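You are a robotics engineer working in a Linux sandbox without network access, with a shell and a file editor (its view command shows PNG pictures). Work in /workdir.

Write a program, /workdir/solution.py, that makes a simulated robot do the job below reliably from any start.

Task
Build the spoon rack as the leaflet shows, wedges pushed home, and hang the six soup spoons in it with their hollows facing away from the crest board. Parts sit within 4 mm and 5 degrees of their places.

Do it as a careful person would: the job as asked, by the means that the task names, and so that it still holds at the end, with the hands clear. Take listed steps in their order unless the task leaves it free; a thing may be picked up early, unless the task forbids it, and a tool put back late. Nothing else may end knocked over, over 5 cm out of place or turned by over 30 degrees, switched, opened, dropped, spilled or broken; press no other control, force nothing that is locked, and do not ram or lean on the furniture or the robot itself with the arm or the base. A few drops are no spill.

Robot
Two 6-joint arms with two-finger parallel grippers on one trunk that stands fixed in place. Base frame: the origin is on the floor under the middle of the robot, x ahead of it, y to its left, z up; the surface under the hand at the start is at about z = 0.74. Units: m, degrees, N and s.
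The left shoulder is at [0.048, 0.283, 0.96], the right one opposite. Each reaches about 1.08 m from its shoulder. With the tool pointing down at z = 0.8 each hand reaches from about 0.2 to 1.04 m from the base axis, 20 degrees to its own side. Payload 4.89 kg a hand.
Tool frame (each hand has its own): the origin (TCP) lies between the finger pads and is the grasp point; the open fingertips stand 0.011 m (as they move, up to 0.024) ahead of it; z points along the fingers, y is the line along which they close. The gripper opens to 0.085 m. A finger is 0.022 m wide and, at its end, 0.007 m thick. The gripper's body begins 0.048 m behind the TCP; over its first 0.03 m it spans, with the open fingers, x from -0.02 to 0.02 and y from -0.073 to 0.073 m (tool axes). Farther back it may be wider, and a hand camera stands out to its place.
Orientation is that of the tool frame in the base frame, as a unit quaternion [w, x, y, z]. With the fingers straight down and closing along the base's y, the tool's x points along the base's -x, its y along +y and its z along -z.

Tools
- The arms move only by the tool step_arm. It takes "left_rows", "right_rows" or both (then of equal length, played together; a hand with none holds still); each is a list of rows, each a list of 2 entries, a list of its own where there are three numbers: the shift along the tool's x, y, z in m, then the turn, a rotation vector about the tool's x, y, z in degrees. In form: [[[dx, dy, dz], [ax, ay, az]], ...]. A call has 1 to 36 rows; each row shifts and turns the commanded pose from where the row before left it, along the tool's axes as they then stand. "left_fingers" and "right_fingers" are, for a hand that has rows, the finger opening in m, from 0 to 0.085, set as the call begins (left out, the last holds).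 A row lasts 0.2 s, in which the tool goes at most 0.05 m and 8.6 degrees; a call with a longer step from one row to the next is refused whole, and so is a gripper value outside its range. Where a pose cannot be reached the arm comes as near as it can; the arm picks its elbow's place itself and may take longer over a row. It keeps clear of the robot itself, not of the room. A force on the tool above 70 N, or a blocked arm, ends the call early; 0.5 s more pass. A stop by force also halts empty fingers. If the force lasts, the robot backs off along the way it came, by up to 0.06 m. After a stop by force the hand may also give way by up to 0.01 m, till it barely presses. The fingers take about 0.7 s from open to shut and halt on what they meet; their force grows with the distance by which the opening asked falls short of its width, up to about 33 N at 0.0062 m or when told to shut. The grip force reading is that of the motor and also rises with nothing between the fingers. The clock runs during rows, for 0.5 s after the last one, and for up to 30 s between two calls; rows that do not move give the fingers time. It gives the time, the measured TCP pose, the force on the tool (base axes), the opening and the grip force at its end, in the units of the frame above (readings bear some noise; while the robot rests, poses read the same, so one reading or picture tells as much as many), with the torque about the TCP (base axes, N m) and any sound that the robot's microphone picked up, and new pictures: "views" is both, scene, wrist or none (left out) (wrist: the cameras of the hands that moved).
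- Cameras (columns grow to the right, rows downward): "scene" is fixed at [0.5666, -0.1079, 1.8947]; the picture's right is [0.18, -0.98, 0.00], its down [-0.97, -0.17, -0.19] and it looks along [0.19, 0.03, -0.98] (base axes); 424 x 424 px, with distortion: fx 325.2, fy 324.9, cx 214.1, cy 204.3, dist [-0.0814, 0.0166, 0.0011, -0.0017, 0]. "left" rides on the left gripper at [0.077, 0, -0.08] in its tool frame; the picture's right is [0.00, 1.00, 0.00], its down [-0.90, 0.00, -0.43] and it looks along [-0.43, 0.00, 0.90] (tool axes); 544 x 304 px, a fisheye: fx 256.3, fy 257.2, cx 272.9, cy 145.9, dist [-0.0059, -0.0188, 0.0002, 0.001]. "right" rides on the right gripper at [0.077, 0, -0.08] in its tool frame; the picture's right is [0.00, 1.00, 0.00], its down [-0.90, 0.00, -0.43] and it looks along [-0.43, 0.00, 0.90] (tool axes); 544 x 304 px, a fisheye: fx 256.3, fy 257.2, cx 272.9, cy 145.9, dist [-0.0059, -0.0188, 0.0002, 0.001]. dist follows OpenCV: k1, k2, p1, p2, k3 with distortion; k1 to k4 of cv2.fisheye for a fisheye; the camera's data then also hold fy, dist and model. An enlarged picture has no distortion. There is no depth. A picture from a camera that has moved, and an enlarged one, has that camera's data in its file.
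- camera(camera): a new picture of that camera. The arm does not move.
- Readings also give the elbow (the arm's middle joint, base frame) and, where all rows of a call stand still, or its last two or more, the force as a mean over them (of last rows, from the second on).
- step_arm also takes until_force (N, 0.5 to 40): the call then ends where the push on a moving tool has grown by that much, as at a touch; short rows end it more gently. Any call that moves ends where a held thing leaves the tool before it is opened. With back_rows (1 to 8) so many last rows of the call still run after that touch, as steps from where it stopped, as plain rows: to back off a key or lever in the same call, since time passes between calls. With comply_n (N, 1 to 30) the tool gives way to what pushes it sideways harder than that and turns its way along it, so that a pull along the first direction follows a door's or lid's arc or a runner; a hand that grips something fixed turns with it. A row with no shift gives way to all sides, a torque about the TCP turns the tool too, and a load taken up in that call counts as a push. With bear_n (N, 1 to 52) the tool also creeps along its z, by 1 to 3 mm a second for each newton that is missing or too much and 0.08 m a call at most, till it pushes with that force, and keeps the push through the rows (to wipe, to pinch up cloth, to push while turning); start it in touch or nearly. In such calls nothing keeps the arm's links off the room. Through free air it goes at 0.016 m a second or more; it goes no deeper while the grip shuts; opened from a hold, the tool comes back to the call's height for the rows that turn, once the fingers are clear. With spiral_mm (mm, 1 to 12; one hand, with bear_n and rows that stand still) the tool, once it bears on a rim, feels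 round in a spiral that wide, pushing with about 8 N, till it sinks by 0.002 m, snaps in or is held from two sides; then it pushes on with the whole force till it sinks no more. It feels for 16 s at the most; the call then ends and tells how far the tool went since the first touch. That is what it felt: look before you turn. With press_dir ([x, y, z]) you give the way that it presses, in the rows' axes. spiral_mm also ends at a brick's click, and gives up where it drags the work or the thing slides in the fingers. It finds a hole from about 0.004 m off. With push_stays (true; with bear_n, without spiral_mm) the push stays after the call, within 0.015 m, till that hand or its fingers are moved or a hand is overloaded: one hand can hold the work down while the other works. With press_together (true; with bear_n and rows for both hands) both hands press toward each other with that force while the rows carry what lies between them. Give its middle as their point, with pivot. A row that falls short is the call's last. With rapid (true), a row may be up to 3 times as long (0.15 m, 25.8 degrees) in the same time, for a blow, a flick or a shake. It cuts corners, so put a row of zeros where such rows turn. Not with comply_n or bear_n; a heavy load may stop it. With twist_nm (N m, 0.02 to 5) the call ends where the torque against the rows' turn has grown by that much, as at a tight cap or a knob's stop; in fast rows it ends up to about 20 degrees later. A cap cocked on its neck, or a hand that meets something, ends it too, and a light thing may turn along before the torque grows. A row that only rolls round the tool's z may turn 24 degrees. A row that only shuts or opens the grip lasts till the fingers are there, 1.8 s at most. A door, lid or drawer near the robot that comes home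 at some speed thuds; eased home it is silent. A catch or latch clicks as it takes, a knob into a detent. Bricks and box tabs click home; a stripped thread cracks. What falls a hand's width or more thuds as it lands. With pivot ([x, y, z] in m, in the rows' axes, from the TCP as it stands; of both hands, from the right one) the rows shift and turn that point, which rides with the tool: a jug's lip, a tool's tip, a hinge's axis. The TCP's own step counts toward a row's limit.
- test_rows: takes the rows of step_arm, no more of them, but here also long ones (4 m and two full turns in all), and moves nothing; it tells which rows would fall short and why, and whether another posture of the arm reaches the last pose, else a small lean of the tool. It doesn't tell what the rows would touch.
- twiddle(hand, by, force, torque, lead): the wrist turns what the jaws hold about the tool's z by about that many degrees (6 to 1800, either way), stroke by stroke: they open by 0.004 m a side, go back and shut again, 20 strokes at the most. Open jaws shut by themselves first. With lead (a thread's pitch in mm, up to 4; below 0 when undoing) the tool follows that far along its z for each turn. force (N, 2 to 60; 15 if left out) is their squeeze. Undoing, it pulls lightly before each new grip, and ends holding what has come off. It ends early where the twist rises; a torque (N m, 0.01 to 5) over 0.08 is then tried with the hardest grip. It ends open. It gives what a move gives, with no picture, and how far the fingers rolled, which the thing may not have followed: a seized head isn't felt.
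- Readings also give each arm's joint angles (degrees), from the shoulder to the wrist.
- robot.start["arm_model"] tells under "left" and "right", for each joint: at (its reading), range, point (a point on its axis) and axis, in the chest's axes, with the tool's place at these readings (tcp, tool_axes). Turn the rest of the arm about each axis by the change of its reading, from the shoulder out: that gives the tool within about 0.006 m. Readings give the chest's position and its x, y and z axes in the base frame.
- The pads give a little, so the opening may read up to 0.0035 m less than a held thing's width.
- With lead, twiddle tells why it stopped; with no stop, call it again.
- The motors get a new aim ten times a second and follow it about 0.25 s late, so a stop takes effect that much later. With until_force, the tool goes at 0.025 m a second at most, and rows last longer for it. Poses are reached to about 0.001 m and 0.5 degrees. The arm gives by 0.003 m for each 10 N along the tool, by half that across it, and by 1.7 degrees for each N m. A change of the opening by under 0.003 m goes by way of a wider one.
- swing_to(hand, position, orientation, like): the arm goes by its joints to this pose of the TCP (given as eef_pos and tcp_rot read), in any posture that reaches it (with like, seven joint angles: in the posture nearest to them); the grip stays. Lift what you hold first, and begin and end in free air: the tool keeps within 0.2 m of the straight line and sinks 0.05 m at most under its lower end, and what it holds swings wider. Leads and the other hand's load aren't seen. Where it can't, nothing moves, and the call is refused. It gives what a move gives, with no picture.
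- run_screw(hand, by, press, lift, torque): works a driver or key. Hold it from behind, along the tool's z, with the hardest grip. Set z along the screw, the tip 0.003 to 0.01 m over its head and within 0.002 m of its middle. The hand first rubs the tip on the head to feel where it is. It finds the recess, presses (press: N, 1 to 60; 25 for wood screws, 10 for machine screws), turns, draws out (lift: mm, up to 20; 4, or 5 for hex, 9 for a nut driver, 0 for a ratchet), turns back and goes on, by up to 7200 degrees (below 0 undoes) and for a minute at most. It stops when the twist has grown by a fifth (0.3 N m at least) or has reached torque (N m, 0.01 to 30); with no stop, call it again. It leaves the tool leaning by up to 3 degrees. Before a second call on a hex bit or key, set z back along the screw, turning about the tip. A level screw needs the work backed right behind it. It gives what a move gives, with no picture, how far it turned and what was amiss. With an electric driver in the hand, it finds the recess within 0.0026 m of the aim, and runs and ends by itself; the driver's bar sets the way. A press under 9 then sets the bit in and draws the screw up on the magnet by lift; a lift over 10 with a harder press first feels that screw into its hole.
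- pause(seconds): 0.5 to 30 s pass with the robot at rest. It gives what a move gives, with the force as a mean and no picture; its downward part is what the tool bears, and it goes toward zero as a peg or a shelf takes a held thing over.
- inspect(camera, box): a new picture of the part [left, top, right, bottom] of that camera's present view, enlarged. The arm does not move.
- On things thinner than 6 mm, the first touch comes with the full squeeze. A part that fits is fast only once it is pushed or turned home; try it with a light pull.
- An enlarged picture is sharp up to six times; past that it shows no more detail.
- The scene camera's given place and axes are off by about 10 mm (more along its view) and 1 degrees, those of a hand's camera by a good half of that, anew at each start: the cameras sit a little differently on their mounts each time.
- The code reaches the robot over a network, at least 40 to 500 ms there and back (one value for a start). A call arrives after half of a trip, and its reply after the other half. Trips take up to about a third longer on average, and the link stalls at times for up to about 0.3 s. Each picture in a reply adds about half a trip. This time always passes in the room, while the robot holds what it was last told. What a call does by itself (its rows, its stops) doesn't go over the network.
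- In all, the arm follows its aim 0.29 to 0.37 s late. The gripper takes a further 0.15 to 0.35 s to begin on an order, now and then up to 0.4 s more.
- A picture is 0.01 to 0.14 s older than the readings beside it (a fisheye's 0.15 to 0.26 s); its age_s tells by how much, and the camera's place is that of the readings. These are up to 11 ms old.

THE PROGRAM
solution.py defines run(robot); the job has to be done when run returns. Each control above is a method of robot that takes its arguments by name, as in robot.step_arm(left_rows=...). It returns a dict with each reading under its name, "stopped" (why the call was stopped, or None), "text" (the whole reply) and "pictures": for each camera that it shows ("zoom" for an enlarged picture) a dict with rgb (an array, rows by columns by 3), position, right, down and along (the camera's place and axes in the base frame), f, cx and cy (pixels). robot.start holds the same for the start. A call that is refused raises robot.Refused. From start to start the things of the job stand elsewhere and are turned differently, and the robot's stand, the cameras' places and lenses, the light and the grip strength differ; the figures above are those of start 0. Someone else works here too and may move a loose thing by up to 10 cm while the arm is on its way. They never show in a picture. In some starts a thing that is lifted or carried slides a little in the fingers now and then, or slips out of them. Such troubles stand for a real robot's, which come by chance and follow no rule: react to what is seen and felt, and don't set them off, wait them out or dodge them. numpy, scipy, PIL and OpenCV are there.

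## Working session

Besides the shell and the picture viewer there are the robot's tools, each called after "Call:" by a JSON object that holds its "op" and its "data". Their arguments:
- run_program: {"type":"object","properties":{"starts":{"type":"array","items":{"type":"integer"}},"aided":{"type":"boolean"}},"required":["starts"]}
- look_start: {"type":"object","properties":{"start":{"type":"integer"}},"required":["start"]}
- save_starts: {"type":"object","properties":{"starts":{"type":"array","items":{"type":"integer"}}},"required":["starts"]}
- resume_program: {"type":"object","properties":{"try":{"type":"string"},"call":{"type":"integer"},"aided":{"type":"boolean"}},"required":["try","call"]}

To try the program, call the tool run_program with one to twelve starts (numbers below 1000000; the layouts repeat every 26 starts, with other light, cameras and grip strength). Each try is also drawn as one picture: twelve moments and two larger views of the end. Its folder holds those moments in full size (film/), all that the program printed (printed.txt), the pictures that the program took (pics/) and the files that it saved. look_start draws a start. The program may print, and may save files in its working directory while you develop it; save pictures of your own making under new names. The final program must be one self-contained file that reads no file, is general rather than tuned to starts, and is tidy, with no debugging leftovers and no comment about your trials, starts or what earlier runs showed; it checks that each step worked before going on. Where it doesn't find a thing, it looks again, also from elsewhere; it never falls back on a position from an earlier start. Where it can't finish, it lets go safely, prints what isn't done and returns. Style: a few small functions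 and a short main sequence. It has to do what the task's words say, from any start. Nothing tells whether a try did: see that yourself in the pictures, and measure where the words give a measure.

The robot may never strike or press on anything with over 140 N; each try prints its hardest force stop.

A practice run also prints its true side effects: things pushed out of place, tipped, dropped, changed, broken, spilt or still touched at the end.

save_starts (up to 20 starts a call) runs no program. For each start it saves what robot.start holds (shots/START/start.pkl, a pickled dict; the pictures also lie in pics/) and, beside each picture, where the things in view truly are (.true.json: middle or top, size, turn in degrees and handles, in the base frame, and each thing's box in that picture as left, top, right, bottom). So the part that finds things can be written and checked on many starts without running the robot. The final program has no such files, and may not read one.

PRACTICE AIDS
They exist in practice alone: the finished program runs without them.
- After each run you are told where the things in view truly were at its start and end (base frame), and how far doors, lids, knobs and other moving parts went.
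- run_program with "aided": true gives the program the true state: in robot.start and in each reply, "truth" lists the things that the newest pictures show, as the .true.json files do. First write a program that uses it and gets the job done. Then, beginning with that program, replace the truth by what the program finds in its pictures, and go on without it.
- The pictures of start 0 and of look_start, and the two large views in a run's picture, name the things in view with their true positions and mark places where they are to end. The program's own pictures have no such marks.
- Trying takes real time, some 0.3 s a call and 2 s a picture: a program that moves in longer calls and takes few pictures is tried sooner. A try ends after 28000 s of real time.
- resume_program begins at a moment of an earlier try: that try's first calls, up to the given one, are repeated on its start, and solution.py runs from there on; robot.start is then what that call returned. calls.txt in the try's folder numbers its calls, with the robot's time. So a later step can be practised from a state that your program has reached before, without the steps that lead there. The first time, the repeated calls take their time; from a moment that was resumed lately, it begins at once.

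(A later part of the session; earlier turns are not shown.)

```bash
cd /workdir; ls; wc -l src/*.py dev/*
```

```text
dev
pics
runs
shots
solution.py
src
start0
tmp
    90 src/10_geometry.py
   143 src/20_shapes.py
   250 src/30_vision.py
    79 src/40_arms.py
   189 src/50_hands.py
    31 src/55_views.py
   265 src/60_plans.py
   165 src/70_survey.py
   211 src/80_tasks.py
     9 src/90_main.py
    37 dev/base0.py
     8 dev/build.sh
    81 dev/debug.py
    27 dev/e1.py
    31 dev/e2.py
    75 dev/e3.py
    28 dev/e4.py
   103 dev/exp.py
    20 dev/fake.py
    86 dev/load.py
    33 dev/s1.py
     7 dev/truth.py
    58 dev/vis0.py
  2026 total
```

```bash
cd /workdir; cat src/00* src/10* src/20* 
```

```text
"""Builds the spoon rack and hangs the six spoons in it.

Lengths are in mm and angles in degrees; a pose is a 4 x 4 matrix. The rack's frame lies in the middle of
the foot's top, with x along the foot, y towards the crest board and z up.
"""
import itertools

import cv2
import numpy as np
from numpy.linalg import inv, norm
from scipy import ndimage, optimize, spatial
from scipy.spatial.transform import Rotation

X, Y, Z = np.eye(3)
BENCH = 740


class Trouble(Exception):
    """A step did not work."""


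# ---------------------------------------------------------------- poses

def pose(x=0, y=0, z=0, rx=0, ry=0, rz=0):
    """The pose with this origin and rotation vector."""
    result = np.eye(4)
    result[:3, :3] = Rotation.from_rotvec([rx, ry, rz], degrees=True).as_matrix()
    result[:3, 3] = x, y, z
    return result


def frame(origin, y, z):
    """The pose with this origin and z axis whose y axis is nearest to y."""
    z = unit(z)
    x = unit(np.cross(y, z))
    result = np.eye(4)
    result[:3] = np.column_stack([x, np.cross(z, x), z, origin])
    return result


def numbers(transform):
    """The six numbers that pose() makes this transform from."""
    return np.r_[transform[:3, 3], Rotation.from_matrix(transform[:3, :3]).as_rotvec(degrees=True)]


def unit(vector):
    return vector / np.maximum(norm(vector, axis=-1, keepdims=True), 1e-9)


def heading(angle):
    return np.array([np.cos(np.radians(angle)), np.sin(np.radians(angle)), 0])


def carry(transform, points):
    return np.asarray(points) @ transform[:3, :3].T + transform[:3, 3]


def shifted(transform, shift):
    result = transform.copy()
    result[..., :3, 3] += shift
    return result


def apart(first, second):
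    """Distance and angle between two poses."""
    step = numbers(inv(first) @ second)
    return norm(step[:3]), norm(step[3:])


def between(first, second, step, turn=7.5):
    """Poses along the straight way from first to second, the first left out."""
    whole = numbers(inv(first) @ second)
    count = int(max(norm(whole[:3]) / step, norm(whole[3:]) / turn) + 1 - 1e-6) or 1
    return [first @ pose(*whole * (i + 1) / count) for i in range(count)]


def levelled(transform):
    """The pose rolled about its x axis till its y axis is level."""
    across = np.cross(Z, transform[:3, 0])
    return frame(transform[:3, 3], across, np.cross(transform[:3, 0], across))


def tilt(transform):
    return np.degrees(np.arccos(np.clip(transform[2, 2], -1, 1)))


def yaw(transform):
    return np.degrees(np.arctan2(transform[1, 0], transform[0, 0]))


# ---------------------------------------------------------------- the parts

class Field:
    """Signed distance to a region of a plane that is given as a raster."""

    def __init__(self, inside, corner, cell):
        self.corner, self.cell = np.asarray(corner, float), cell
        outer, inner = (cv2.distanceTransform(m.astype(np.uint8), cv2.DIST_L2, 0) for m in (~inside, inside))
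        self.values = np.minimum(np.where(inside, 0.5 - inner, outer - 0.5) * cell, 2000)

    def __call__(self, points):
        index = (points[..., :2] - self.corner) / self.cell
        within = np.clip(index, 0, np.array(self.values.shape[::-1]) - 1)
        column, row = np.moveaxis(np.rint(within).astype(int), -1, 0)
        return self.values[row, column] + norm(index - within, axis=-1) * self.cell


def extruded(flat, across):
    """Distance to a solid, from the distances to its outline and to its faces."""
    return np.hypot(np.maximum(flat, 0), np.maximum(across, 0)) + np.minimum(np.maximum(flat, across), 0)


class Shape:
    """A board cut to an outline (counterclockwise) with holes; plane places the outline in the part's frame."""

    def __init__(self, name, material, outline, thick, holes=(), plane=pose(), rounded=False, two_ended=False):
        self.name, self.material, self.thick, self.plane, self.rounded = name, material, thick, plane, rounded
        self.turns = [pose(), pose(rz=180)] if two_ended else [pose()]
        loops = [np.array(outline, float)] + [np.array(hole, float)[::-1] for hole in holes]
        self.low, self.high = np.r_[loops[0].min(0), -thick / 2], np.r_[loops[0].max(0), thick / 2]
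        self.centre, self.radius = carry(plane, (self.low + self.high) / 2), norm(self.high - self.low) / 2
        corner = self.low[:2] - 70
        inside = np.zeros(np.rint((self.high[:2] + 70 - corner) * 4).astype(int)[::-1], np.uint8)
        cv2.fillPoly(inside, [np.rint((loop - corner) * 64).astype(np.int32) for loop in loops], 1, shift=4)
        self.field = Field(inside > 0, corner, 0.25)
        edges = np.array([edge for loop in loops for edge in self.edges(loop)]) @ plane[:3, :3].T
        self.points, self.tangents, self.faces = edges[:, 0] + plane[:3, 3], edges[:, 1], edges[:, 2:]
        rim = np.array([np.r_[a + (b - a) * t, z] for a, b in zip(loops[0], np.roll(loops[0], -1, 0))
                        for t in np.arange(0, 1, 8 / max(norm(b - a), 1e-6)) for z in (-thick / 2, thick / 2)])
        self.balls = np.c_[carry(plane, rim), np.zeros(len(rim))]

    def edges(self, loop):
        """Samples of the edges of a loop: point, tangent and the normals of the two faces that meet there."""
        half = self.thick * (0.15 if self.rounded else 0.5)
        loop = np.c_[loop, np.zeros(len(loop))]
        for before, a, b in zip(np.roll(loop, 1, 0), loop, np.roll(loop, -1, 0)):
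            length, along, last = norm(b - a), unit(b - a), unit(a - before)
            count = int(length / 2.5 + (0.8 if self.rounded else -0.3))
            for t, face in itertools.product((np.arange(count) + 0.5) / max(count, 1), (-Z, Z)):
                yield a + (b - a) * t + face * half, along, face, np.cross(along, Z)
            if along @ last < 0.8 and not self.rounded:
                for t in np.linspace(-0.6, 0.6, max(3, int(self.thick / 8))):
                    yield a + Z * half * t, Z, np.cross(last, Z), np.cross(along, Z)


LIFT = 34 * Z


class Thing:
    """A shape at a pose.

    seat is its place in the rack once it is there, lift the shift that frees it from where it is, and awry tells that
    it has to be laid down and gripped anew before it can go in the rack.
    """

    def __init__(self, shape, where):
        self.shape, self.pose, self.seat, self.lift, self.awry = shape, where, None, LIFT, False

    @property
    def centre(self):
        return carry(self.pose, self.shape.centre)

    def distance(self, points):
        local = carry(inv(self.pose @ self.shape.plane), points)
        return extruded(self.shape.field(local), abs(local[..., 2]) - self.shape.thick / 2)

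    def hides(self, points, eye):
        """Which points lie behind this thing as seen from the eye."""
        sight, middle = points - eye, self.centre - eye
        hidden = (middle ** 2).sum(-1) - (sight * middle).sum(-1) ** 2 / (sight ** 2).sum(-1) < self.shape.radius ** 2
        back = inv(self.pose @ self.shape.plane)
        start, ray = carry(back, points[hidden]), 1e-9 - sight[hidden] @ back[:3, :3].T
        bounds = np.stack([self.shape.low - start, self.shape.high - start]) / ray
        enter, leave = np.maximum(bounds.min(0).max(1), 0), np.minimum(bounds.max(0).min(1), 1)
        inside = (leave - enter) * norm(ray, axis=1) > 0.5
        steps = np.linspace(enter[inside], leave[inside], 24)[..., None]
        inside[inside] = self.shape.field(start[inside] + steps * ray[inside]).min(0) < -0.4
        hidden[hidden] = inside
        return hidden


def box(width, height, x=0, y=0, corner=0):
    """Outline of a rectangle with rounded corners."""
    arcs = [(q, a) for q in range(4) for a in ((0, 30, 60, 90) if corner else (45,))]
    return [np.sign(heading(90 * q + 45)[:2]) * (width / 2 - corner, height / 2 - corner)
            + corner * heading(90 * q + a)[:2] + (x, y) for q, a in arcs]


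def mirrored(half):
    """Outline from its upper half, which runs from right to left."""
    return list(half) + [(x, -y) for x, y in half[::-1] if y]


def spoon_outline(radius, stem):
    """Outline with the bowl's middle at the origin and the handle along x."""
    return mirrored(stem + [tuple(heading(a)[:2] * (radius + 1.5 * (a > 90), radius)) for a in range(70, 180, 10)]
                    + [(-radius - 1.5, 0)])


def tenon(y, z):
    return [(y + 13, z), (y + 13, z + 32.5), (y + 10.5, z + 35), (y - 10.5, z + 35), (y - 13, z + 32.5), (y - 13, z)]


SPAN, LOW_Y, HIGH_Y, CREST_Y = 100, -40, 14.5, 56
FOOT = Shape("foot", "oak", box(250, 148, corner=7), 22, [box(10.6, 80.8, x) for x in (-SPAN, SPAN)],
             pose(z=-11), two_ended=True)
SIDE = Shape("side", "oak",
             [(-66, 0), (-40, 0), (-40, -18.5), (-38.5, -20), (38.5, -20), (40, -18.5), (40, 0), (70, 0), (70, 190),
              (62.5, 190), (60.5, 188), (60.5, 165), (51.5, 165), (51.5, 188), (49.5, 190), (42.3, 190), (42.3, 138),
              *tenon(HIGH_Y, 138), (-15.5, 138), (-15.5, 88), *tenon(LOW_Y, 88), (-66, 88)],
             10, [box(12, 13.5, LOW_Y, 106.3), box(12, 13.5, HIGH_Y, 156.3)], frame((0, 0, 0), Z, X))
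SHELF = Shape("shelf", "oak", box(270, 44, corner=4), 12,
              [box(11.5, 27.3, x) for x in (-SPAN, SPAN)] + [box(20.3, 14.1, x) for x in (-55, 0, 55)], two_ended=True)
WEDGE = Shape("wedge", "walnut", mirrored([(24, 3.9), (-24, 7)]), 12)
CREST = Shape("crest board", "oak",
              [(-125, 0), (-108, 0), (-105.8, 2.5), (-105.8, 15), (-94.2, 15), (-94.2, 2.5), (-92, 0), (92, 0),
               (94.2, 2.5), (94.2, 15), (105.8, 15), (105.8, 2.5), (108, 0), (125, 0)]
              + [(x, 88 - 23 * (x / 125) ** 2) for x in np.linspace(125, -125, 21)],
              8, plane=frame((0, 0, 0), Z, -Y), two_ended=True)
LONG_SPOON = Shape("long ash spoon", "ash",
                   spoon_outline(23, [(146.5, 0), (146, 5), (143.5, 7.3), (139, 8), (115, 7.5), (75, 6), (48, 4.9),
                                      (41, 5.2), (35, 6.8), (30, 9.8), (23, 14.8), (15, 19.3)]), 12, rounded=True)
SHORT_SPOON = Shape("short cherry spoon", "cherry",
                    spoon_outline(20.5, [(102.2, 0), (101.7, 4.6), (99.5, 6.8), (95, 7.4), (75, 6.9), (50, 5.4),
                                         (37, 4.7), (31, 5.3), (27, 7.3), (23, 10.5), (19, 14), (13, 17.5)]),
                    12, rounded=True)
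STAND = Shape("stand", "oak", box(220, 120), 27, plane=pose(z=-13.5), two_ended=True)
LEAFLET = Shape("leaflet", "paper", [(-7, 0), (230, 0), (155, 249)], 425, plane=frame((0, 0, 0), Z, -Y))
LEAFLET_HEM = Shape("leaflet's hem", "paper", box(14, 425), 1, two_ended=True)
GROUPS = {STAND: [(STAND, pose()), (SIDE, pose()), (SIDE, pose(x=80)), (CREST, pose(x=-80, z=-20, rz=90))],
          LEAFLET_HEM: [(LEAFLET, pose())]}

cat: 'src/00*': No such file or directory
```

```bash
cd /workdir; cat src/30* src/40*
```

```text
# ---------------------------------------------------------------- pictures

MOUNT = frame((77, 0, -80), (-0.903, 0, -0.43), (-0.43, 0, 0.903))
UNCALIBRATED = (9, 9, 6, 1, 1, 2)
# Logarithms of red/green, blue/green and brightness, less those of the bench top: the mean and the spread.
COLOURS = {"oak": ((0.42, -0.29, 0.1), (0.09, 0.15, 0.7)), "walnut": ((0.32, -0.01, -0.4), (0.11, 0.1, 0.5)),
           "ash": ((0.27, -0.12, 0.5), (0.08, 0.12, 0.37)), "cherry": ((0.57, -0.34, 0.1), (0.09, 0.12, 0.5)),
           "paper": ((0.17, 0.11, 0.6), (0.08, 0.08, 0.3)), "bench": ((0, 0, -0.2), (0.08, 0.09, 0.9))}


def log_colours(rgb):
    logs = np.log(cv2.GaussianBlur(rgb.astype(np.float32), (0, 0), 0.6) + 4)
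    return np.stack([logs[..., 0] - logs[..., 1], logs[..., 2] - logs[..., 1], logs[..., 1]], -1)


def bench_colour(colours):
    """The median colour of the green pixels and their share."""
    red, blue, light = np.moveaxis(colours, -1, 0)
    green = (light > 3.6) & (blue < 0.03) & (red + blue < -0.15) & (red < -0.08)
    return (np.median(colours[green], 0) if green.any() else np.array([-0.15, -0.11, 4.7])), green.mean()


class Lens:
    """What is known of a camera: the colour it gives the bench, and its error of place, turn and scale (%)."""

    def __init__(self, picture):
        self.bench, self.error, self.calibrated = bench_colour(log_colours(picture["rgb"]))[0], np.zeros(7), False


class View:
    """A picture and the place it was taken from; a hand camera's view knows its tool pose and fingers."""

    def __init__(self, picture, lens, tcp=None, fingers=np.zeros((0, 4))):
        self.picture, self.lens = picture, lens
        self.nominal = frame(np.array(picture["position"]) * 1000, picture["down"], np.array(picture["along"]))
        self.tool = self.nominal @ inv(MOUNT)
        if tcp is not None:
            self.tool[:3, 3] = tcp
            self.nominal = self.tool @ MOUNT
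        self.fingers = np.c_[carry(self.tool, fingers[:, :3]), fingers[:, 3]]
        colours = log_colours(picture["rgb"])
        own, share = bench_colour(colours)
        self.colours = (colours - np.r_[lens.bench[:2], (own if share > 0.03 else lens.bench)[2]]).astype(np.float32)
        self.levels = (picture["rgb"].astype(np.float32) / 255) ** 1.4 * 300
        self.usable = cv2.blur(picture["rgb"].max(-1), (5, 5)) > 6
        self.usable = cv2.erode(self.usable.astype(np.float32), np.ones((7, 7)), borderValue=0)
        for (column, row), ball in zip(self.pixels(self.fingers[:, :3]), self.fingers):
            radius = picture["f"] * (ball[3] + 1.5) / norm(ball[:3] - self.eye)
            if abs(column) + abs(row) < 5000:
                cv2.circle(self.usable, (int(column), int(row)), int(radius), 0, -1)

    @property
    def eye(self):
        return carry(self.nominal, self.lens.error[:3])

    def pixels(self, points, error=None):
        error, picture = self.lens.error if error is None else error, self.picture
        local = carry(inv(self.nominal @ pose(*error[:6])), points)
        flat = local[..., :2] / np.maximum(local[..., 2:], 1e-3)
        radius = norm(flat, axis=-1, keepdims=True) + 1e-9
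        if picture.get("model") == "fisheye":
            angle = np.arctan(radius)
            flat = flat / radius * angle * np.polyval(np.r_[picture["dist"][::-1], 1], angle ** 2)
        elif "dist" in picture:
            k1, k2, p1, p2 = picture["dist"][:4]
            skew = 2 * flat * (flat @ [p2, p1])[..., None] + radius ** 2 * [p2, p1]
            flat = flat * (1 + k1 * radius ** 2 + k2 * radius ** 4) + skew
        focal = np.array([picture["f"], picture.get("fy", picture["f"])]) * (1 + error[6] / 100)
        return np.clip(flat * focal + (picture["cx"], picture["cy"]), -1e4, 1e4)

    def likeness(self, material):
        """For each pixel, from 0 to 1, how like this material it looks."""
        mean, spread = np.float32(COLOURS[material])
        return np.minimum(1.4 * np.exp(-0.5 * (((self.colours - mean) / spread) ** 2).sum(-1)), 1)


def sample(image, pixels):
    """The image at a two-dimensional array of pixel positions."""
    return cv2.remap(np.asarray(image, np.float32), pixels.astype(np.float32), None, cv2.INTER_LINEAR)


def lattice(low, high, cell, height):
    columns, rows = np.meshgrid(np.arange(low[0], high[0], cell), np.arange(low[1], high[1], cell))
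    return np.stack([columns, rows, np.full(columns.shape, float(height))], -1)


def plan_view(views, material, points, hiding=()):
    """The likeness to a material at these points, mostly from the nearest view, and the highest in any view.

    Both are -1 where no view shows the point.
    """
    total, weight = np.zeros((2,) + points.shape[:2])
    highest = weight - 1
    for view in views:
        pixels, far = view.pixels(points), norm(points - view.eye, axis=-1)
        shown = (sample(view.usable, pixels) > 0.9) & (far < 800)
        for thing in hiding:
            shown[shown] = ~thing.hides(points[shown], view.eye)
        trust, likeness = shown * (300 / far) ** 6, sample(view.likeness(material), pixels)
        total, weight = total + trust * likeness, weight + trust
        highest = np.maximum(highest, np.where(shown, likeness, -1))
    return np.where(weight > 0, total / np.maximum(weight, 1e-9), -1), highest


def matches(shape, image, cell):
    """Places in a plan view where the shape's outline fits, the best first: the score up to 1, x, y and angle."""
    half = int((shape.radius + 12) / cell)
    points = lattice((-half * cell,) * 2, ((half + 0.5) * cell,) * 2, cell, 0)
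    middle, image = (shape.low + shape.high) / 2, np.pad(np.where(image < 0, 0.3, image), half)
    best, angles = -1.0, 0.0
    for angle in np.arange(0, 360 / len(shape.turns), 7.5 if shape.radius < 40 else 4):
        away = shape.field(carry(pose(*middle, rz=-angle), points))
        inside, border = away < 0, (away > 1.5) & (away < 11)
        score = cv2.matchTemplate(np.float32(image), np.float32(inside / inside.sum() - border / border.sum()), cv2.TM_CCORR)
        best, angles = np.maximum(score, best), np.where(score > best, angle, angles)
    peaks = np.argwhere((best == ndimage.maximum_filter(best, int(22 / cell))) & (best > 0.25))
    return sorted([(best[row, column], column * cell, row * cell, angles[row, column]) for row, column in peaks])[::-1]


class Edges:
    """The edges of some things that a view should show, and how the picture changes across each."""

    def __init__(self, view, things, others, reach):
        self.view, self.offsets = view, np.arange(-reach, reach + 0.1, 0.5)
        points, tangents = np.concatenate([self.facing(thing) for thing in things], 1)
        shown = sample(view.usable, view.pixels(points)[None])[0] > 0.9 if len(points) else np.zeros(0, bool)
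        for other in others + [thing for thing in things if not thing.shape.rounded]:
            shown[shown] = ~other.hides(points[shown], view.eye)
        self.points, self.pixels = points[shown], view.pixels(points[shown])
        along = view.pixels(self.points + tangents[shown]) - self.pixels
        self.normals = unit(along[:, ::-1] * (1, -1))
        self.weights = np.clip(norm(along, axis=1), 0.1, 1)
        self.slopes = np.zeros((0, len(self.offsets)))
        if shown.any():
            steps = np.arange(-reach - 0.5, reach + 0.6, 0.5)[:, None]
            across = self.pixels[:, None] + steps * self.normals[:, None]
            profile = sum(sample(view.levels, across + k * unit(along)[:, None]) for k in (-1.5, 0, 1.5)) / 3
            change = norm(profile[:, 2:] - profile[:, :-2], axis=2) * (sample(view.usable, across)[:, 1:-1] > 0.9)
            self.slopes = change / (12 + 0.06 * profile[:, 1:-1].mean(2))
            for a, b in spatial.cKDTree(self.pixels).query_pairs(2.5):
                if norm(self.points[a] - self.points[b]) > 6:
                    self.weights[[a, b]] = np.minimum(self.weights[[a, b]], 0.3)

    def facing(self, thing):
        shape = thing.shape
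        towards = unit(carry(inv(thing.pose), self.view.eye) - shape.points)
        first, second = np.einsum("nfk,nk->fn", shape.faces, towards)
        chosen = first * second < 0 if shape.rounded else np.maximum(first, second) > 0.03
        return carry(thing.pose, shape.points[chosen]), shape.tangents[chosen] @ thing.pose[:3, :3].T

    def nearest(self):
        """For each edge sample the offset of the picture's edge and how marked it is."""
        rows = np.arange(len(self.slopes))
        index = np.argmax((self.slopes * np.exp(-0.7 * (self.offsets / self.offsets[-1]) ** 2))[:, 1:-1], 1) + 1
        before, peak, after = (self.slopes[rows, index + k] for k in (-1, 0, 1))
        fine = np.clip(0.5 * (before - after) / np.minimum(before - 2 * peak + after, -1e-6), -1, 1)
        return self.offsets[index] + 0.5 * fine, np.clip((peak - 0.12) / 0.3, 0, 1) * (peak >= np.maximum(before, after))


class Fit:
    """Moves things as one piece, about and along the axes of a pivot, till their edges lie on those in the views.

    Afterwards support is the share of the edges found, seen their length in samples, and motion what was done.
    """

    def __init__(self, things, views, spread, others=(), pivot=None):
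        self.things, self.views, self.spread = things, views, np.array(spread, float)
        self.others = [other for other in others if other not in things]
        self.pivot = things[0].pose @ pose(*things[0].shape.centre) if pivot is None else pivot
        self.start, self.state = [thing.pose for thing in things], np.zeros(6)
        self.motion, self.support, self.seen = np.eye(4), 0, 0
        edges, rates = self.observe(2)
        if len(rates) < 12:
            return
        reach = np.clip(np.percentile(norm(rates * self.spread, axis=1), 80) * 2.5, 4, 60)
        self.search(*self.observe(np.ceil(reach)))
        for reach in (5, 3, 2.5, 2.5):
            self.refine(*self.observe(reach), reach / 4)

    def moved(self, state):
        return self.pivot @ pose(*state) @ inv(self.pivot)

    def place(self, state):
        self.state, self.motion = state, self.moved(state)
        for thing, start in zip(self.things, self.start):
            thing.pose = self.motion @ start

    def observe(self, reach):
        """The edges in all views, and by how many pixels each moves across itself with each of the six numbers."""
        edges = [Edges(view, self.things, self.others, reach) for view in self.views]
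        steps = [self.moved(self.state + 0.1 * axis) @ inv(self.motion) for axis in np.eye(6)]
        rates = [np.stack([((e.view.pixels(carry(step, e.points)) - e.pixels) * e.normals).sum(1) * 10
                           for step in steps], 1) for e in edges]
        return edges, np.concatenate(rates)

    def search(self, edges, rates):
        """Draws poses ever closer round those whose edges match best."""
        slopes, weights = (np.concatenate([getattr(e, name) for e in edges]) for name in ("slopes", "weights"))
        every = slice(None, None, len(slopes) // 500 + 1)
        slopes, weights, rates = slopes[every], weights[every], rates[every] * self.spread
        marks = slopes / (slopes + 0.6)
        marks = np.pad(marks - marks.mean(1, keepdims=True), ((0, 0), (1, 1))) * weights[:, None]
        width, random = marks.shape[1], np.random.default_rng(0)
        draws = random.normal(size=(4000, 6)) * 1.2
        for blur in np.geomspace(max(width / 24, 2), 1.5, 6):
            blurred = ndimage.gaussian_filter1d(marks, blur, axis=1) * blur ** 0.5
            index = np.clip(np.rint(2 * draws @ rates.T + width // 2), 0, width - 1).astype(int)
            score = blurred[np.arange(len(marks)), index].sum(1) / weights.sum() - 0.004 * (draws ** 2).sum(1)
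            best = draws[np.argsort(-score)[:40]]
            pairs = best[random.integers(40, size=(3, 1500))]
            draws = np.r_[best, pairs[0] + 0.5 * (pairs[1] - pairs[2]) * random.random((1500, 1))]
        self.place(best[0] * self.spread)

    def refine(self, edges, rates, scale):
        offsets, marked = np.concatenate([e.nearest() for e in edges], 1)
        weights, step = np.concatenate([e.weights for e in edges]), np.zeros(6)
        rates, state = rates * self.spread, self.state / np.maximum(self.spread, 1e-9)
        for _ in range(5):
            trust = weights * marked / (1 + ((offsets - rates @ step) / scale) ** 2)
            step = np.linalg.solve(rates.T * trust @ rates + np.eye(6), rates.T @ (trust * offsets) - state)
        self.place(self.state + step * self.spread)
        self.seen = weights.sum()
        self.support = (weights * marked * (abs(offsets - rates @ step) < 1.3)).sum() / max(self.seen, 8)


def calibrate(views, foot):
    """Finds the errors of the hand cameras, and the foot's pose, from views of the foot from many sides."""
    sightings, foot.pose = [], pose(*foot.pose[:2, 3], BENCH + FOOT.thick, rz=yaw(foot.pose))
    for view in views:
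        alone = Thing(FOOT, foot.pose)
        if Fit([alone], [view], UNCALIBRATED).support > 0.45:
            edges = Edges(view, [alone], [], 2.5)
            offsets, marked = edges.nearest()
            good = marked * edges.weights > 0.4
            found = edges.pixels + offsets[:, None] * edges.normals
            sightings.append((view, carry(inv(alone.pose), edges.points[good]), found[good], edges.normals[good]))
    lenses = list(dict.fromkeys(view.lens for view in views))

    def misses(state):
        where, errors = foot.pose @ pose(*state[:2], rz=state[2]), state[3:].reshape(-1, 7)
        pixels = [((view.pixels(carry(where, points), errors[lenses.index(view.lens)]) - found) * normals).sum(1)
                  for view, points, found, normals in sightings]
        return np.concatenate(pixels + [(errors / (5, 5, 5, 0.6, 0.6, 0.6, 0.15)).ravel()])

    start = np.concatenate([np.zeros(3)] + [lens.error for lens in lenses])
    result = optimize.least_squares(misses, start, loss="soft_l1", f_scale=0.5)
    foot.pose = foot.pose @ pose(*result.x[:2], rz=result.x[2])
    for lens, error in zip(lenses, result.x[3:].reshape(-1, 7)):
        lens.error, lens.calibrated = error, sum(view.lens is lens for view, *_ in sightings) >= 4
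    return np.median(abs(result.fun))
# ---------------------------------------------------------------- the arms

SHOULDER, UPPER, FORE, OFFSET, WRIST, FLANGE = np.array([60, -420, 960]), 425, 392, 134, 100, 242
LIMITS = np.array([(-165, 165), (-90, 107), (8, 158), (-60, 268), (18, 162), (-172, 172)])
RAISE = np.array([0, 1, 0, 1, 0, 0])


def fingertip(opening):
    """How far the fingertips stand ahead of the tool's origin."""
    return np.sqrt(57 ** 2 - (opening / 2 - 5) ** 2) - 33


def gripper_balls(opening):
    """Balls (x, y, z, radius) in the tool's frame that fill the fingers and their links, then the rest."""
    half, tip, swing = opening / 2, fingertip(opening), opening / 85
    knuckle, elbow = np.array([half + 25, tip - 51]), np.array([55 + 7 * swing, -64 - 23 * swing])
    finger = [(x, half + y, tip, 0) for x in (-11, 11) for y in (0, 7)]
    finger += [(x, half + 3.5, tip - 3.5, 3.5) for x in (-7.5, 0, 7.5)]
    finger += [(x, half + 6.8, tip - z, 6.8) for x in (-5, 5) for z in (12, 21, 30)]
    finger += [(x, half + 9, tip - 44, 9) for x in (-11, 0, 11)] + [(x, *knuckle, 9) for x in (-6, 6)]
    finger += [(0, *(knuckle + (elbow - knuckle) * t), 14) for t in (0.5, 1)] + [(0, 22, -69, 22)]
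    body = [(0, 0, -69, 22), (0, 0, -112, 44), (0, 0, -150, 46), (0, 0, -195, 50), (-42, 0, -94, 20), (-42, 0, -112, 20),
            (81, 0, -99, 25), (56, 0, -112, 16)]
    return np.array(finger + [(x, -y, z, r) for x, y, z, r in finger] + body, float)


def placed(poses, balls):
    """The balls carried by each of the poses."""
    points = balls[..., :3] @ np.swapaxes(poses[..., :3, :3], -1, -2) + poses[..., None, :3, 3]
    return np.concatenate([points, np.broadcast_to(balls[..., 3:], points.shape[:-1] + (1,))], -1)


class Arm:
    """Kinematics of an arm in its usual posture; the left one mirrors the right. All methods take batches."""

    def __init__(self, name):
        self.name, self.mirror = name, np.diag([1, 1 if name == "right" else -1, 1, 1])

    def joints(self, tools):
        """Joint angles for tool poses; out of reach, the elbow's angle is negative."""
        x, _, z, origin = np.moveaxis((self.mirror @ tools @ self.mirror)[..., :3, :], -1, 0)
        wrist = origin - FLANGE * z - SHOULDER
        away = np.maximum(norm(wrist[..., :2], axis=-1), OFFSET)
        pan = np.arctan2(wrist[..., 1], wrist[..., 0]) - np.arcsin(OFFSET / away)
        ahead = np.stack([np.cos(pan), np.sin(pan), 0 * pan], -1)
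        pitch = np.arctan2(-(z * ahead).sum(-1), -z[..., 2])
        link = ahead * np.cos(pitch)[..., None] - Z * np.sin(pitch)[..., None]
        out, up = ((wrist - WRIST * link) * ahead).sum(-1), (wrist - WRIST * link)[..., 2]
        bend = (out ** 2 + up ** 2 - UPPER ** 2 - FORE ** 2) / (2 * UPPER * FORE)
        elbow = np.arccos(np.clip(bend, -1, 1)) - np.maximum(bend - 1, 0)
        lift = np.arctan2(out, up) - np.arctan2(FORE * np.sin(elbow), UPPER + FORE * np.cos(elbow))
        lean = np.arccos(np.clip((z * np.cross(Z, ahead)).sum(-1), -1, 1))
        roll = np.arctan2((x * np.cross(link, z)).sum(-1), -(x * link).sum(-1))
        return np.degrees(np.stack([pan, lift, elbow, lift + elbow - pitch, lean, roll], -1))

    @staticmethod
    def slack(joints):
        """By how many degrees the joints stay within their limits."""
        return np.minimum(joints - LIMITS[:, 0], LIMITS[:, 1] - joints).min(-1)

    def chain(self, joints):
        """The tool poses at these joint angles, and balls that fill the arm."""
        pan, lift, elbow, wrist, lean, roll = np.moveaxis(np.radians(joints), -1, 0)[..., None]
        ahead, side = X * np.cos(pan) + Y * np.sin(pan), Y * np.cos(pan) - X * np.sin(pan)
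        upper, fore, link = (ahead * np.sin(a) + Z * np.cos(a)
                             for a in (lift, lift + elbow, lift + elbow - wrist + np.pi / 2))
        z = np.cross(link, side) * -np.sin(lean) + side * np.cos(lean)
        x = np.cross(link, z) * np.sin(roll) - link * np.cos(roll)
        middle = SHOULDER + UPPER * upper
        end = middle + FORE * fore
        head = end + OFFSET * side + WRIST * link
        tools = np.zeros(x.shape[:-1] + (4, 4)) + np.eye(4)
        tools[..., :3, :] = np.stack([x, np.cross(z, x), z, head + FLANGE * z], -1)
        balls = [(SHOULDER + UPPER * t * upper + 138 * side, 66) for t in (0.3, 0.55, 0.8, 1)] + [(middle + 20 * side, 62)]
        balls += [(middle + FORE * t * fore + 7 * side, 46) for t in (0.15, 0.3, 0.45, 0.6, 0.75, 0.88)]
        balls += [(end + s * side, 46) for s in (-15, 22, 60, 98)] + [(head - s * link, 46) for s in (0, 40, 80, 120)]
        balls += [(head + s * z, 46) for s in (-26, 22)]
        balls = np.stack([np.concatenate([point, 0 * pan + radius], -1) for point, radius in balls], -2)
        return self.mirror @ tools @ self.mirror, balls @ self.mirror
```

```bash
cd /workdir; cat src/50* src/55*
```

```text
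BACK = 40


class Hand(Arm):
    """An arm with its gripper and camera. aim is the pose last commanded, tool the one last read.

    load is the thing it holds, grasp the grip used for it, and hold the load's pose in the tool's frame.
    """

    def __init__(self, robot, room, name):
        super().__init__(name)
        self.robot, self.room, self.load, self.grasp, self.hold = robot, room, None, None, None
        self.lens = Lens(robot.start["pictures"][name])
        self.read(robot.start)
        self.aim = self.rest = self.tool

    def read(self, reply):
        self.reply, self.tool = reply, pose(*np.array(reply[self.name + "_eef_pos"]) * 1000)
        self.tool[:3, :3] = Rotation.from_quat(np.roll(reply[self.name + "_tcp_rot"], -1)).as_matrix()
        self.width, self.force = reply[self.name + "_grip_width"] * 1000, np.array(reply[self.name + "_force"])
        if self.load:
            self.load.pose = self.tool @ self.hold

    def bulk(self, opening=0):
        """Balls in the tool's frame that fill the gripper, opened at least this far, and its load."""
        own = gripper_balls(max(opening, self.width))
        return np.r_[own, placed(self.hold, self.load.shape.balls)] if self.load else own

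    def balls(self, joints, bulk):
        tools, links = self.chain(joints)
        return np.concatenate([links, placed(tools, bulk)], -2)

    def clearance(self, joints, bulk, things=None):
        """The least gap to the room, with these things in it, for each posture; -100 for one that is impossible."""
        able, things = self.slack(joints) > -4, things or self.room.without(self.load)
        gaps, bulk = np.full(able.shape, -100.0), np.broadcast_to(bulk, able.shape + bulk.shape[-2:])
        gaps[able] = self.room.clearance(self.balls(joints[able], bulk[able]), self, things)
        return gaps

    def follow(self, poses, opening=None, **options):
        """Commands these poses one after the other; tells whether the arm stopped on the way."""
        if opening is not None:
            options[self.name + "_fingers"] = float(np.clip(opening, 0, 85)) / 1000
        for first in range(0, len(poses), 36):
            path = np.array([self.aim, *poses[first:first + 36]])
            steps = [numbers(step) for step in inv(path[:-1]) @ path[1:]]
            rows = [[(step[:3] / 1000).tolist(), step[3:].tolist()] for step in steps]
            self.read(self.robot.step_arm(**{self.name + "_rows": rows}, **options))
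            self.aim = path[-1]
            if self.reply["stopped"]:
                passed = [path[0]] + [p for a, b in zip(path, path[1:]) for p in between(a, b, 0.5, 0.5)]
                self.aim = min(passed, key=lambda p: np.dot(apart(p, self.tool), (1, 3)))
            if "now the measured one" in (self.reply["stopped"] or ""):
                self.aim = self.tool
            if self.load and (self.width < 3 or "left the" in (self.reply["stopped"] or "")):
                lost, self.load = self.load, None
                raise Trouble(f"the {lost.shape.name} slipped out of the {self.name} hand")
            if self.reply["stopped"]:
                return True
        return False

    def shift(self, vector, step=15, **options):
        """A straight move from the commanded pose; tells whether it was stopped."""
        return self.follow(between(self.aim, shifted(self.aim, vector), step), **options)

    def settle(self, goal, within=0.8):
        """Moves straight to a near goal, and corrects the aim till the tool reads as being there."""
        for share in (1, 0.7, 0.6, 0.6, 0.6, 0.6):
            error = numbers(inv(self.tool) @ goal)
            if norm(error[:3]) < within and norm(error[3:]) < within / 2:
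                return
            if self.follow(between(self.aim, self.aim @ pose(*error * share), 10, 4)):
                raise Trouble(f"the {self.name} hand met something: {self.reply['stopped']}")

    def grip(self, opening):
        self.follow([self.aim], opening)

    def release(self, opening):
        """Lets go and draws back along the fingers."""
        self.load = None
        self.grip(opening)
        self.shift(-BACK * self.aim[:3, 2], 10)

    def ways(self, goal):
        """Lists of postures that lead from the present one to the goal, the short ones first."""
        start, end = self.joints(self.aim), self.joints(goal)
        leave, arrive = ([q] + [q - a * RAISE for a in (5, 12, 22)] + list(self.joints(np.array(
            [tool @ pose(z=-50), shifted(tool, 50 * Z)]))) for q, tool in ((start, self.aim), (end, goal)))
        ways = [[start, a, b, end] for a in leave for b in arrive]
        ways += [[start, a, a - 14 * RAISE, b - 14 * RAISE, b, end] for a in leave[3:] for b in arrive[3:]]
        ways.sort(key=lambda way: norm(np.diff(way, axis=0), axis=1).sum())
        random = np.random.default_rng(0)
        for a, b in random.integers(len(leave), size=(120, 2)):
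            via = (start + end) / 2 - 18 * RAISE + random.normal(size=6) * (12, 12, 20, 30, 25, 40)
            ways.append([start, leave[a], via, arrive[b], end])
        return ways

    def route(self, goal, opening=0):
        """Tool poses along a free way to the goal, closer together where the way is narrow."""
        bulk = self.bulk(opening)
        first, last = self.clearance(self.joints(np.array([self.aim, goal])), bulk)
        for way in self.ways(goal) if last > 5 else []:
            joints = np.concatenate([np.linspace(a, b, int(max(abs(b - a) / (1, 1, 1, 2, 2, 4))) + 2)
                                     for a, b in zip(way, way[1:])])
            tools = self.chain(joints)[0]
            moves = inv(tools[:-1]) @ tools[1:]
            lengths = norm(moves[:, :3, 3], axis=1)
            turns = np.degrees(Rotation.from_matrix(moves[:, :3, :3]).magnitude())
            gone = np.r_[0, np.cumsum(lengths + 2 * turns)]
            need = np.min([gap - 2 + 0.2 * np.maximum(far - 40, 0)
                           for gap, far in ((first, gone), (last, gone[-1] - gone), (26, 0 * gone))], 0)
            if (self.clearance(joints[::6], bulk) < need[::6]).any():
                continue
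            gaps = self.clearance(joints, bulk)
            if (gaps >= need).all():
                pace = np.min(np.clip(0.7 * gaps, 7, 70) + 0.3 * abs(gone - gone[:, None]), 1)
                time = np.r_[0, np.cumsum(np.max([lengths / 46, turns / 8, np.diff(gone) / pace[1:]], 0) + 1e-6)]
                times = np.linspace(0, time[-1], int(time[-1]) + 2)[1:]
                return list(self.chain(np.stack([np.interp(times, time, q) for q in joints.T], 1))[0])
        return None

    def go(self, goal, opening=None, poses=None):
        """Moves to the goal through free air, with the other arm out of the way."""
        poses = poses or self.route(goal, opening or 0)
        if not poses:
            raise Trouble(f"no free way for the {self.name} arm")
        for other in self.room.hands:
            if other is not self and not other.resting():
                other.go(other.rest)
        poses = [p for a, b in zip([self.aim] + poses, poses) for p in between(a, b, 49, 8.4)]
        if self.follow(poses, opening):
            raise Trouble(f"the {self.name} arm was stopped: {self.reply['stopped']}")
        self.aim = self.aim @ pose(*numbers(inv(self.aim) @ self.tool) / 2)

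    def resting(self):
        return max(apart(self.aim, self.rest)) < 8

    def withdraw(self):
        """Chooses a place to wait at that is well clear of the wall, and goes there."""
        postures = np.array([(pan, -12, 105, 95, 90, 0.0) for pan in (0, 15, 30, 45, 60)])
        rest = self.chain(postures[np.argmax(np.minimum(self.clearance(postures, self.bulk()), 50))])[0]
        self.go(rest)
        self.rest = rest

    def look(self):
        """A picture from the hand's camera at rest."""
        self.follow([self.aim], views="wrist")
        return self.view(self.reply["pictures"][self.name])

    def view(self, picture):
        view = View(picture, self.lens, self.tool[:3, 3], gripper_balls(self.width)[:-4])
        self.tool = view.tool
        if self.load:
            self.load.pose = self.tool @ self.hold
        return view


class Room:
    """The bench, whose frame lies at its front right corner with x to the back, and all that stands on it.

    length is how far to the left the work reaches, wall how far to the right of the bench the arms may go. Of the
    things, rack lists the foot and what is built on it, and stock the stand and what is still in it.
    """

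    def __init__(self, robot):
        self.things, self.rack, self.stock, self.layers = [], [], [], []
        self.hands = [Hand(robot, self, name) for name in ("left", "right")]
        self.bench, self.length, self.wall = pose(z=BENCH), 1400, -30

    def without(self, *things):
        return [thing for thing in self.things if thing not in things]

    def clearance(self, balls, hand, things):
        """For each set of balls the least gap to the bench, the wall at its right, the things and the other arm."""
        points, radii = balls[..., :3].reshape(-1, 3), balls[..., 3].ravel()
        local = carry(inv(self.bench), points)
        gaps = np.minimum(local[:, 2], local[:, 1] + self.wall)
        for field, height in self.layers:
            near = local[:, 2] - radii < height + 60
            gaps[near] = np.minimum(gaps[near], extruded(field(local[near]), local[near, 2] - height))
        low = np.flatnonzero(local[:, 2] - radii < 330)
        for thing in things:
            near = low[spatial.distance.cdist(points[low], [thing.centre])[:, 0] - radii[low] < thing.shape.radius + 60]
            gaps[near] = np.minimum(gaps[near], thing.distance(points[near]))
        other, = (other for other in self.hands if other is not hand)
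        idle = other.balls(other.joints(other.rest), gripper_balls(85))
        idle = idle[idle[:, 3] > 20]
        gaps = np.minimum(gaps, (spatial.distance.cdist(points, idle[:, :3]) - idle[:, 3]).min(1) - 15)
        return (gaps - radii).reshape(balls.shape[:-1]).min(-1)
# ---------------------------------------------------------------- where to look from

def vantages(hand, target, distance, taken, wanted):
    """Free tool poses, with costs, whose camera faces the target and differs by wanted degrees from those taken."""
    ways = [Z] + [heading(a) * np.cos(up) + Z * np.sin(up) for up in np.radians((72, 56, 40)) for a in range(0, 360, 30)]
    cameras = np.array([frame(target + way * distance, heading(roll + 7), -way)
                        for way in ways for roll in range(0, 360, 30)])
    tools = cameras @ inv(MOUNT)
    joints = hand.joints(tools)
    costs = norm((joints - hand.joints(hand.aim)) * (2, 1, 0.5, 0.7, 1, 0.5), axis=1) / 8 + 25 * (1 + cameras[:, 2, 2])
    for view in taken:
        sideways = np.degrees(np.arccos(np.clip(cameras[:, :3, 2] @ unit(target - view.eye), -1, 1)))
        turned = np.degrees(Rotation.from_matrix(view.tool[:3, :3].T @ tools[:, :3, :3]).magnitude())
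        costs += np.maximum(wanted - np.minimum(sideways, 45) - np.maximum(turned - 45, 0) * (wanted > 45), 0)
    for thing in hand.room.things:
        if thing is not hand.load and thing.distance(target) > 15:
            costs += 60 * np.repeat(thing.hides(target[None].repeat(len(ways), 0), cameras[::12, :3, 3]), 12)
    free = (hand.clearance(joints, hand.bulk()) > 18) & (hand.slack(joints) > 5)
    return [(cost, hand, tool) for cost, tool in zip(costs[free], tools[free])]


def look_at(hands, target, distance, taken=(), wanted=45):
    """A view of the target from about this distance, with the handiest of the hands."""
    for farther in (1, 1.4, 1.9):
        options = [option for hand in hands for option in vantages(hand, target, distance * farther, taken, wanted)]
        for _, hand, tool in sorted(options, key=lambda option: option[0])[:3]:
            poses = hand.route(tool)
            if poses:
                hand.go(tool, poses=poses)
                return hand.look()
    raise Trouble("no place to look from")
```

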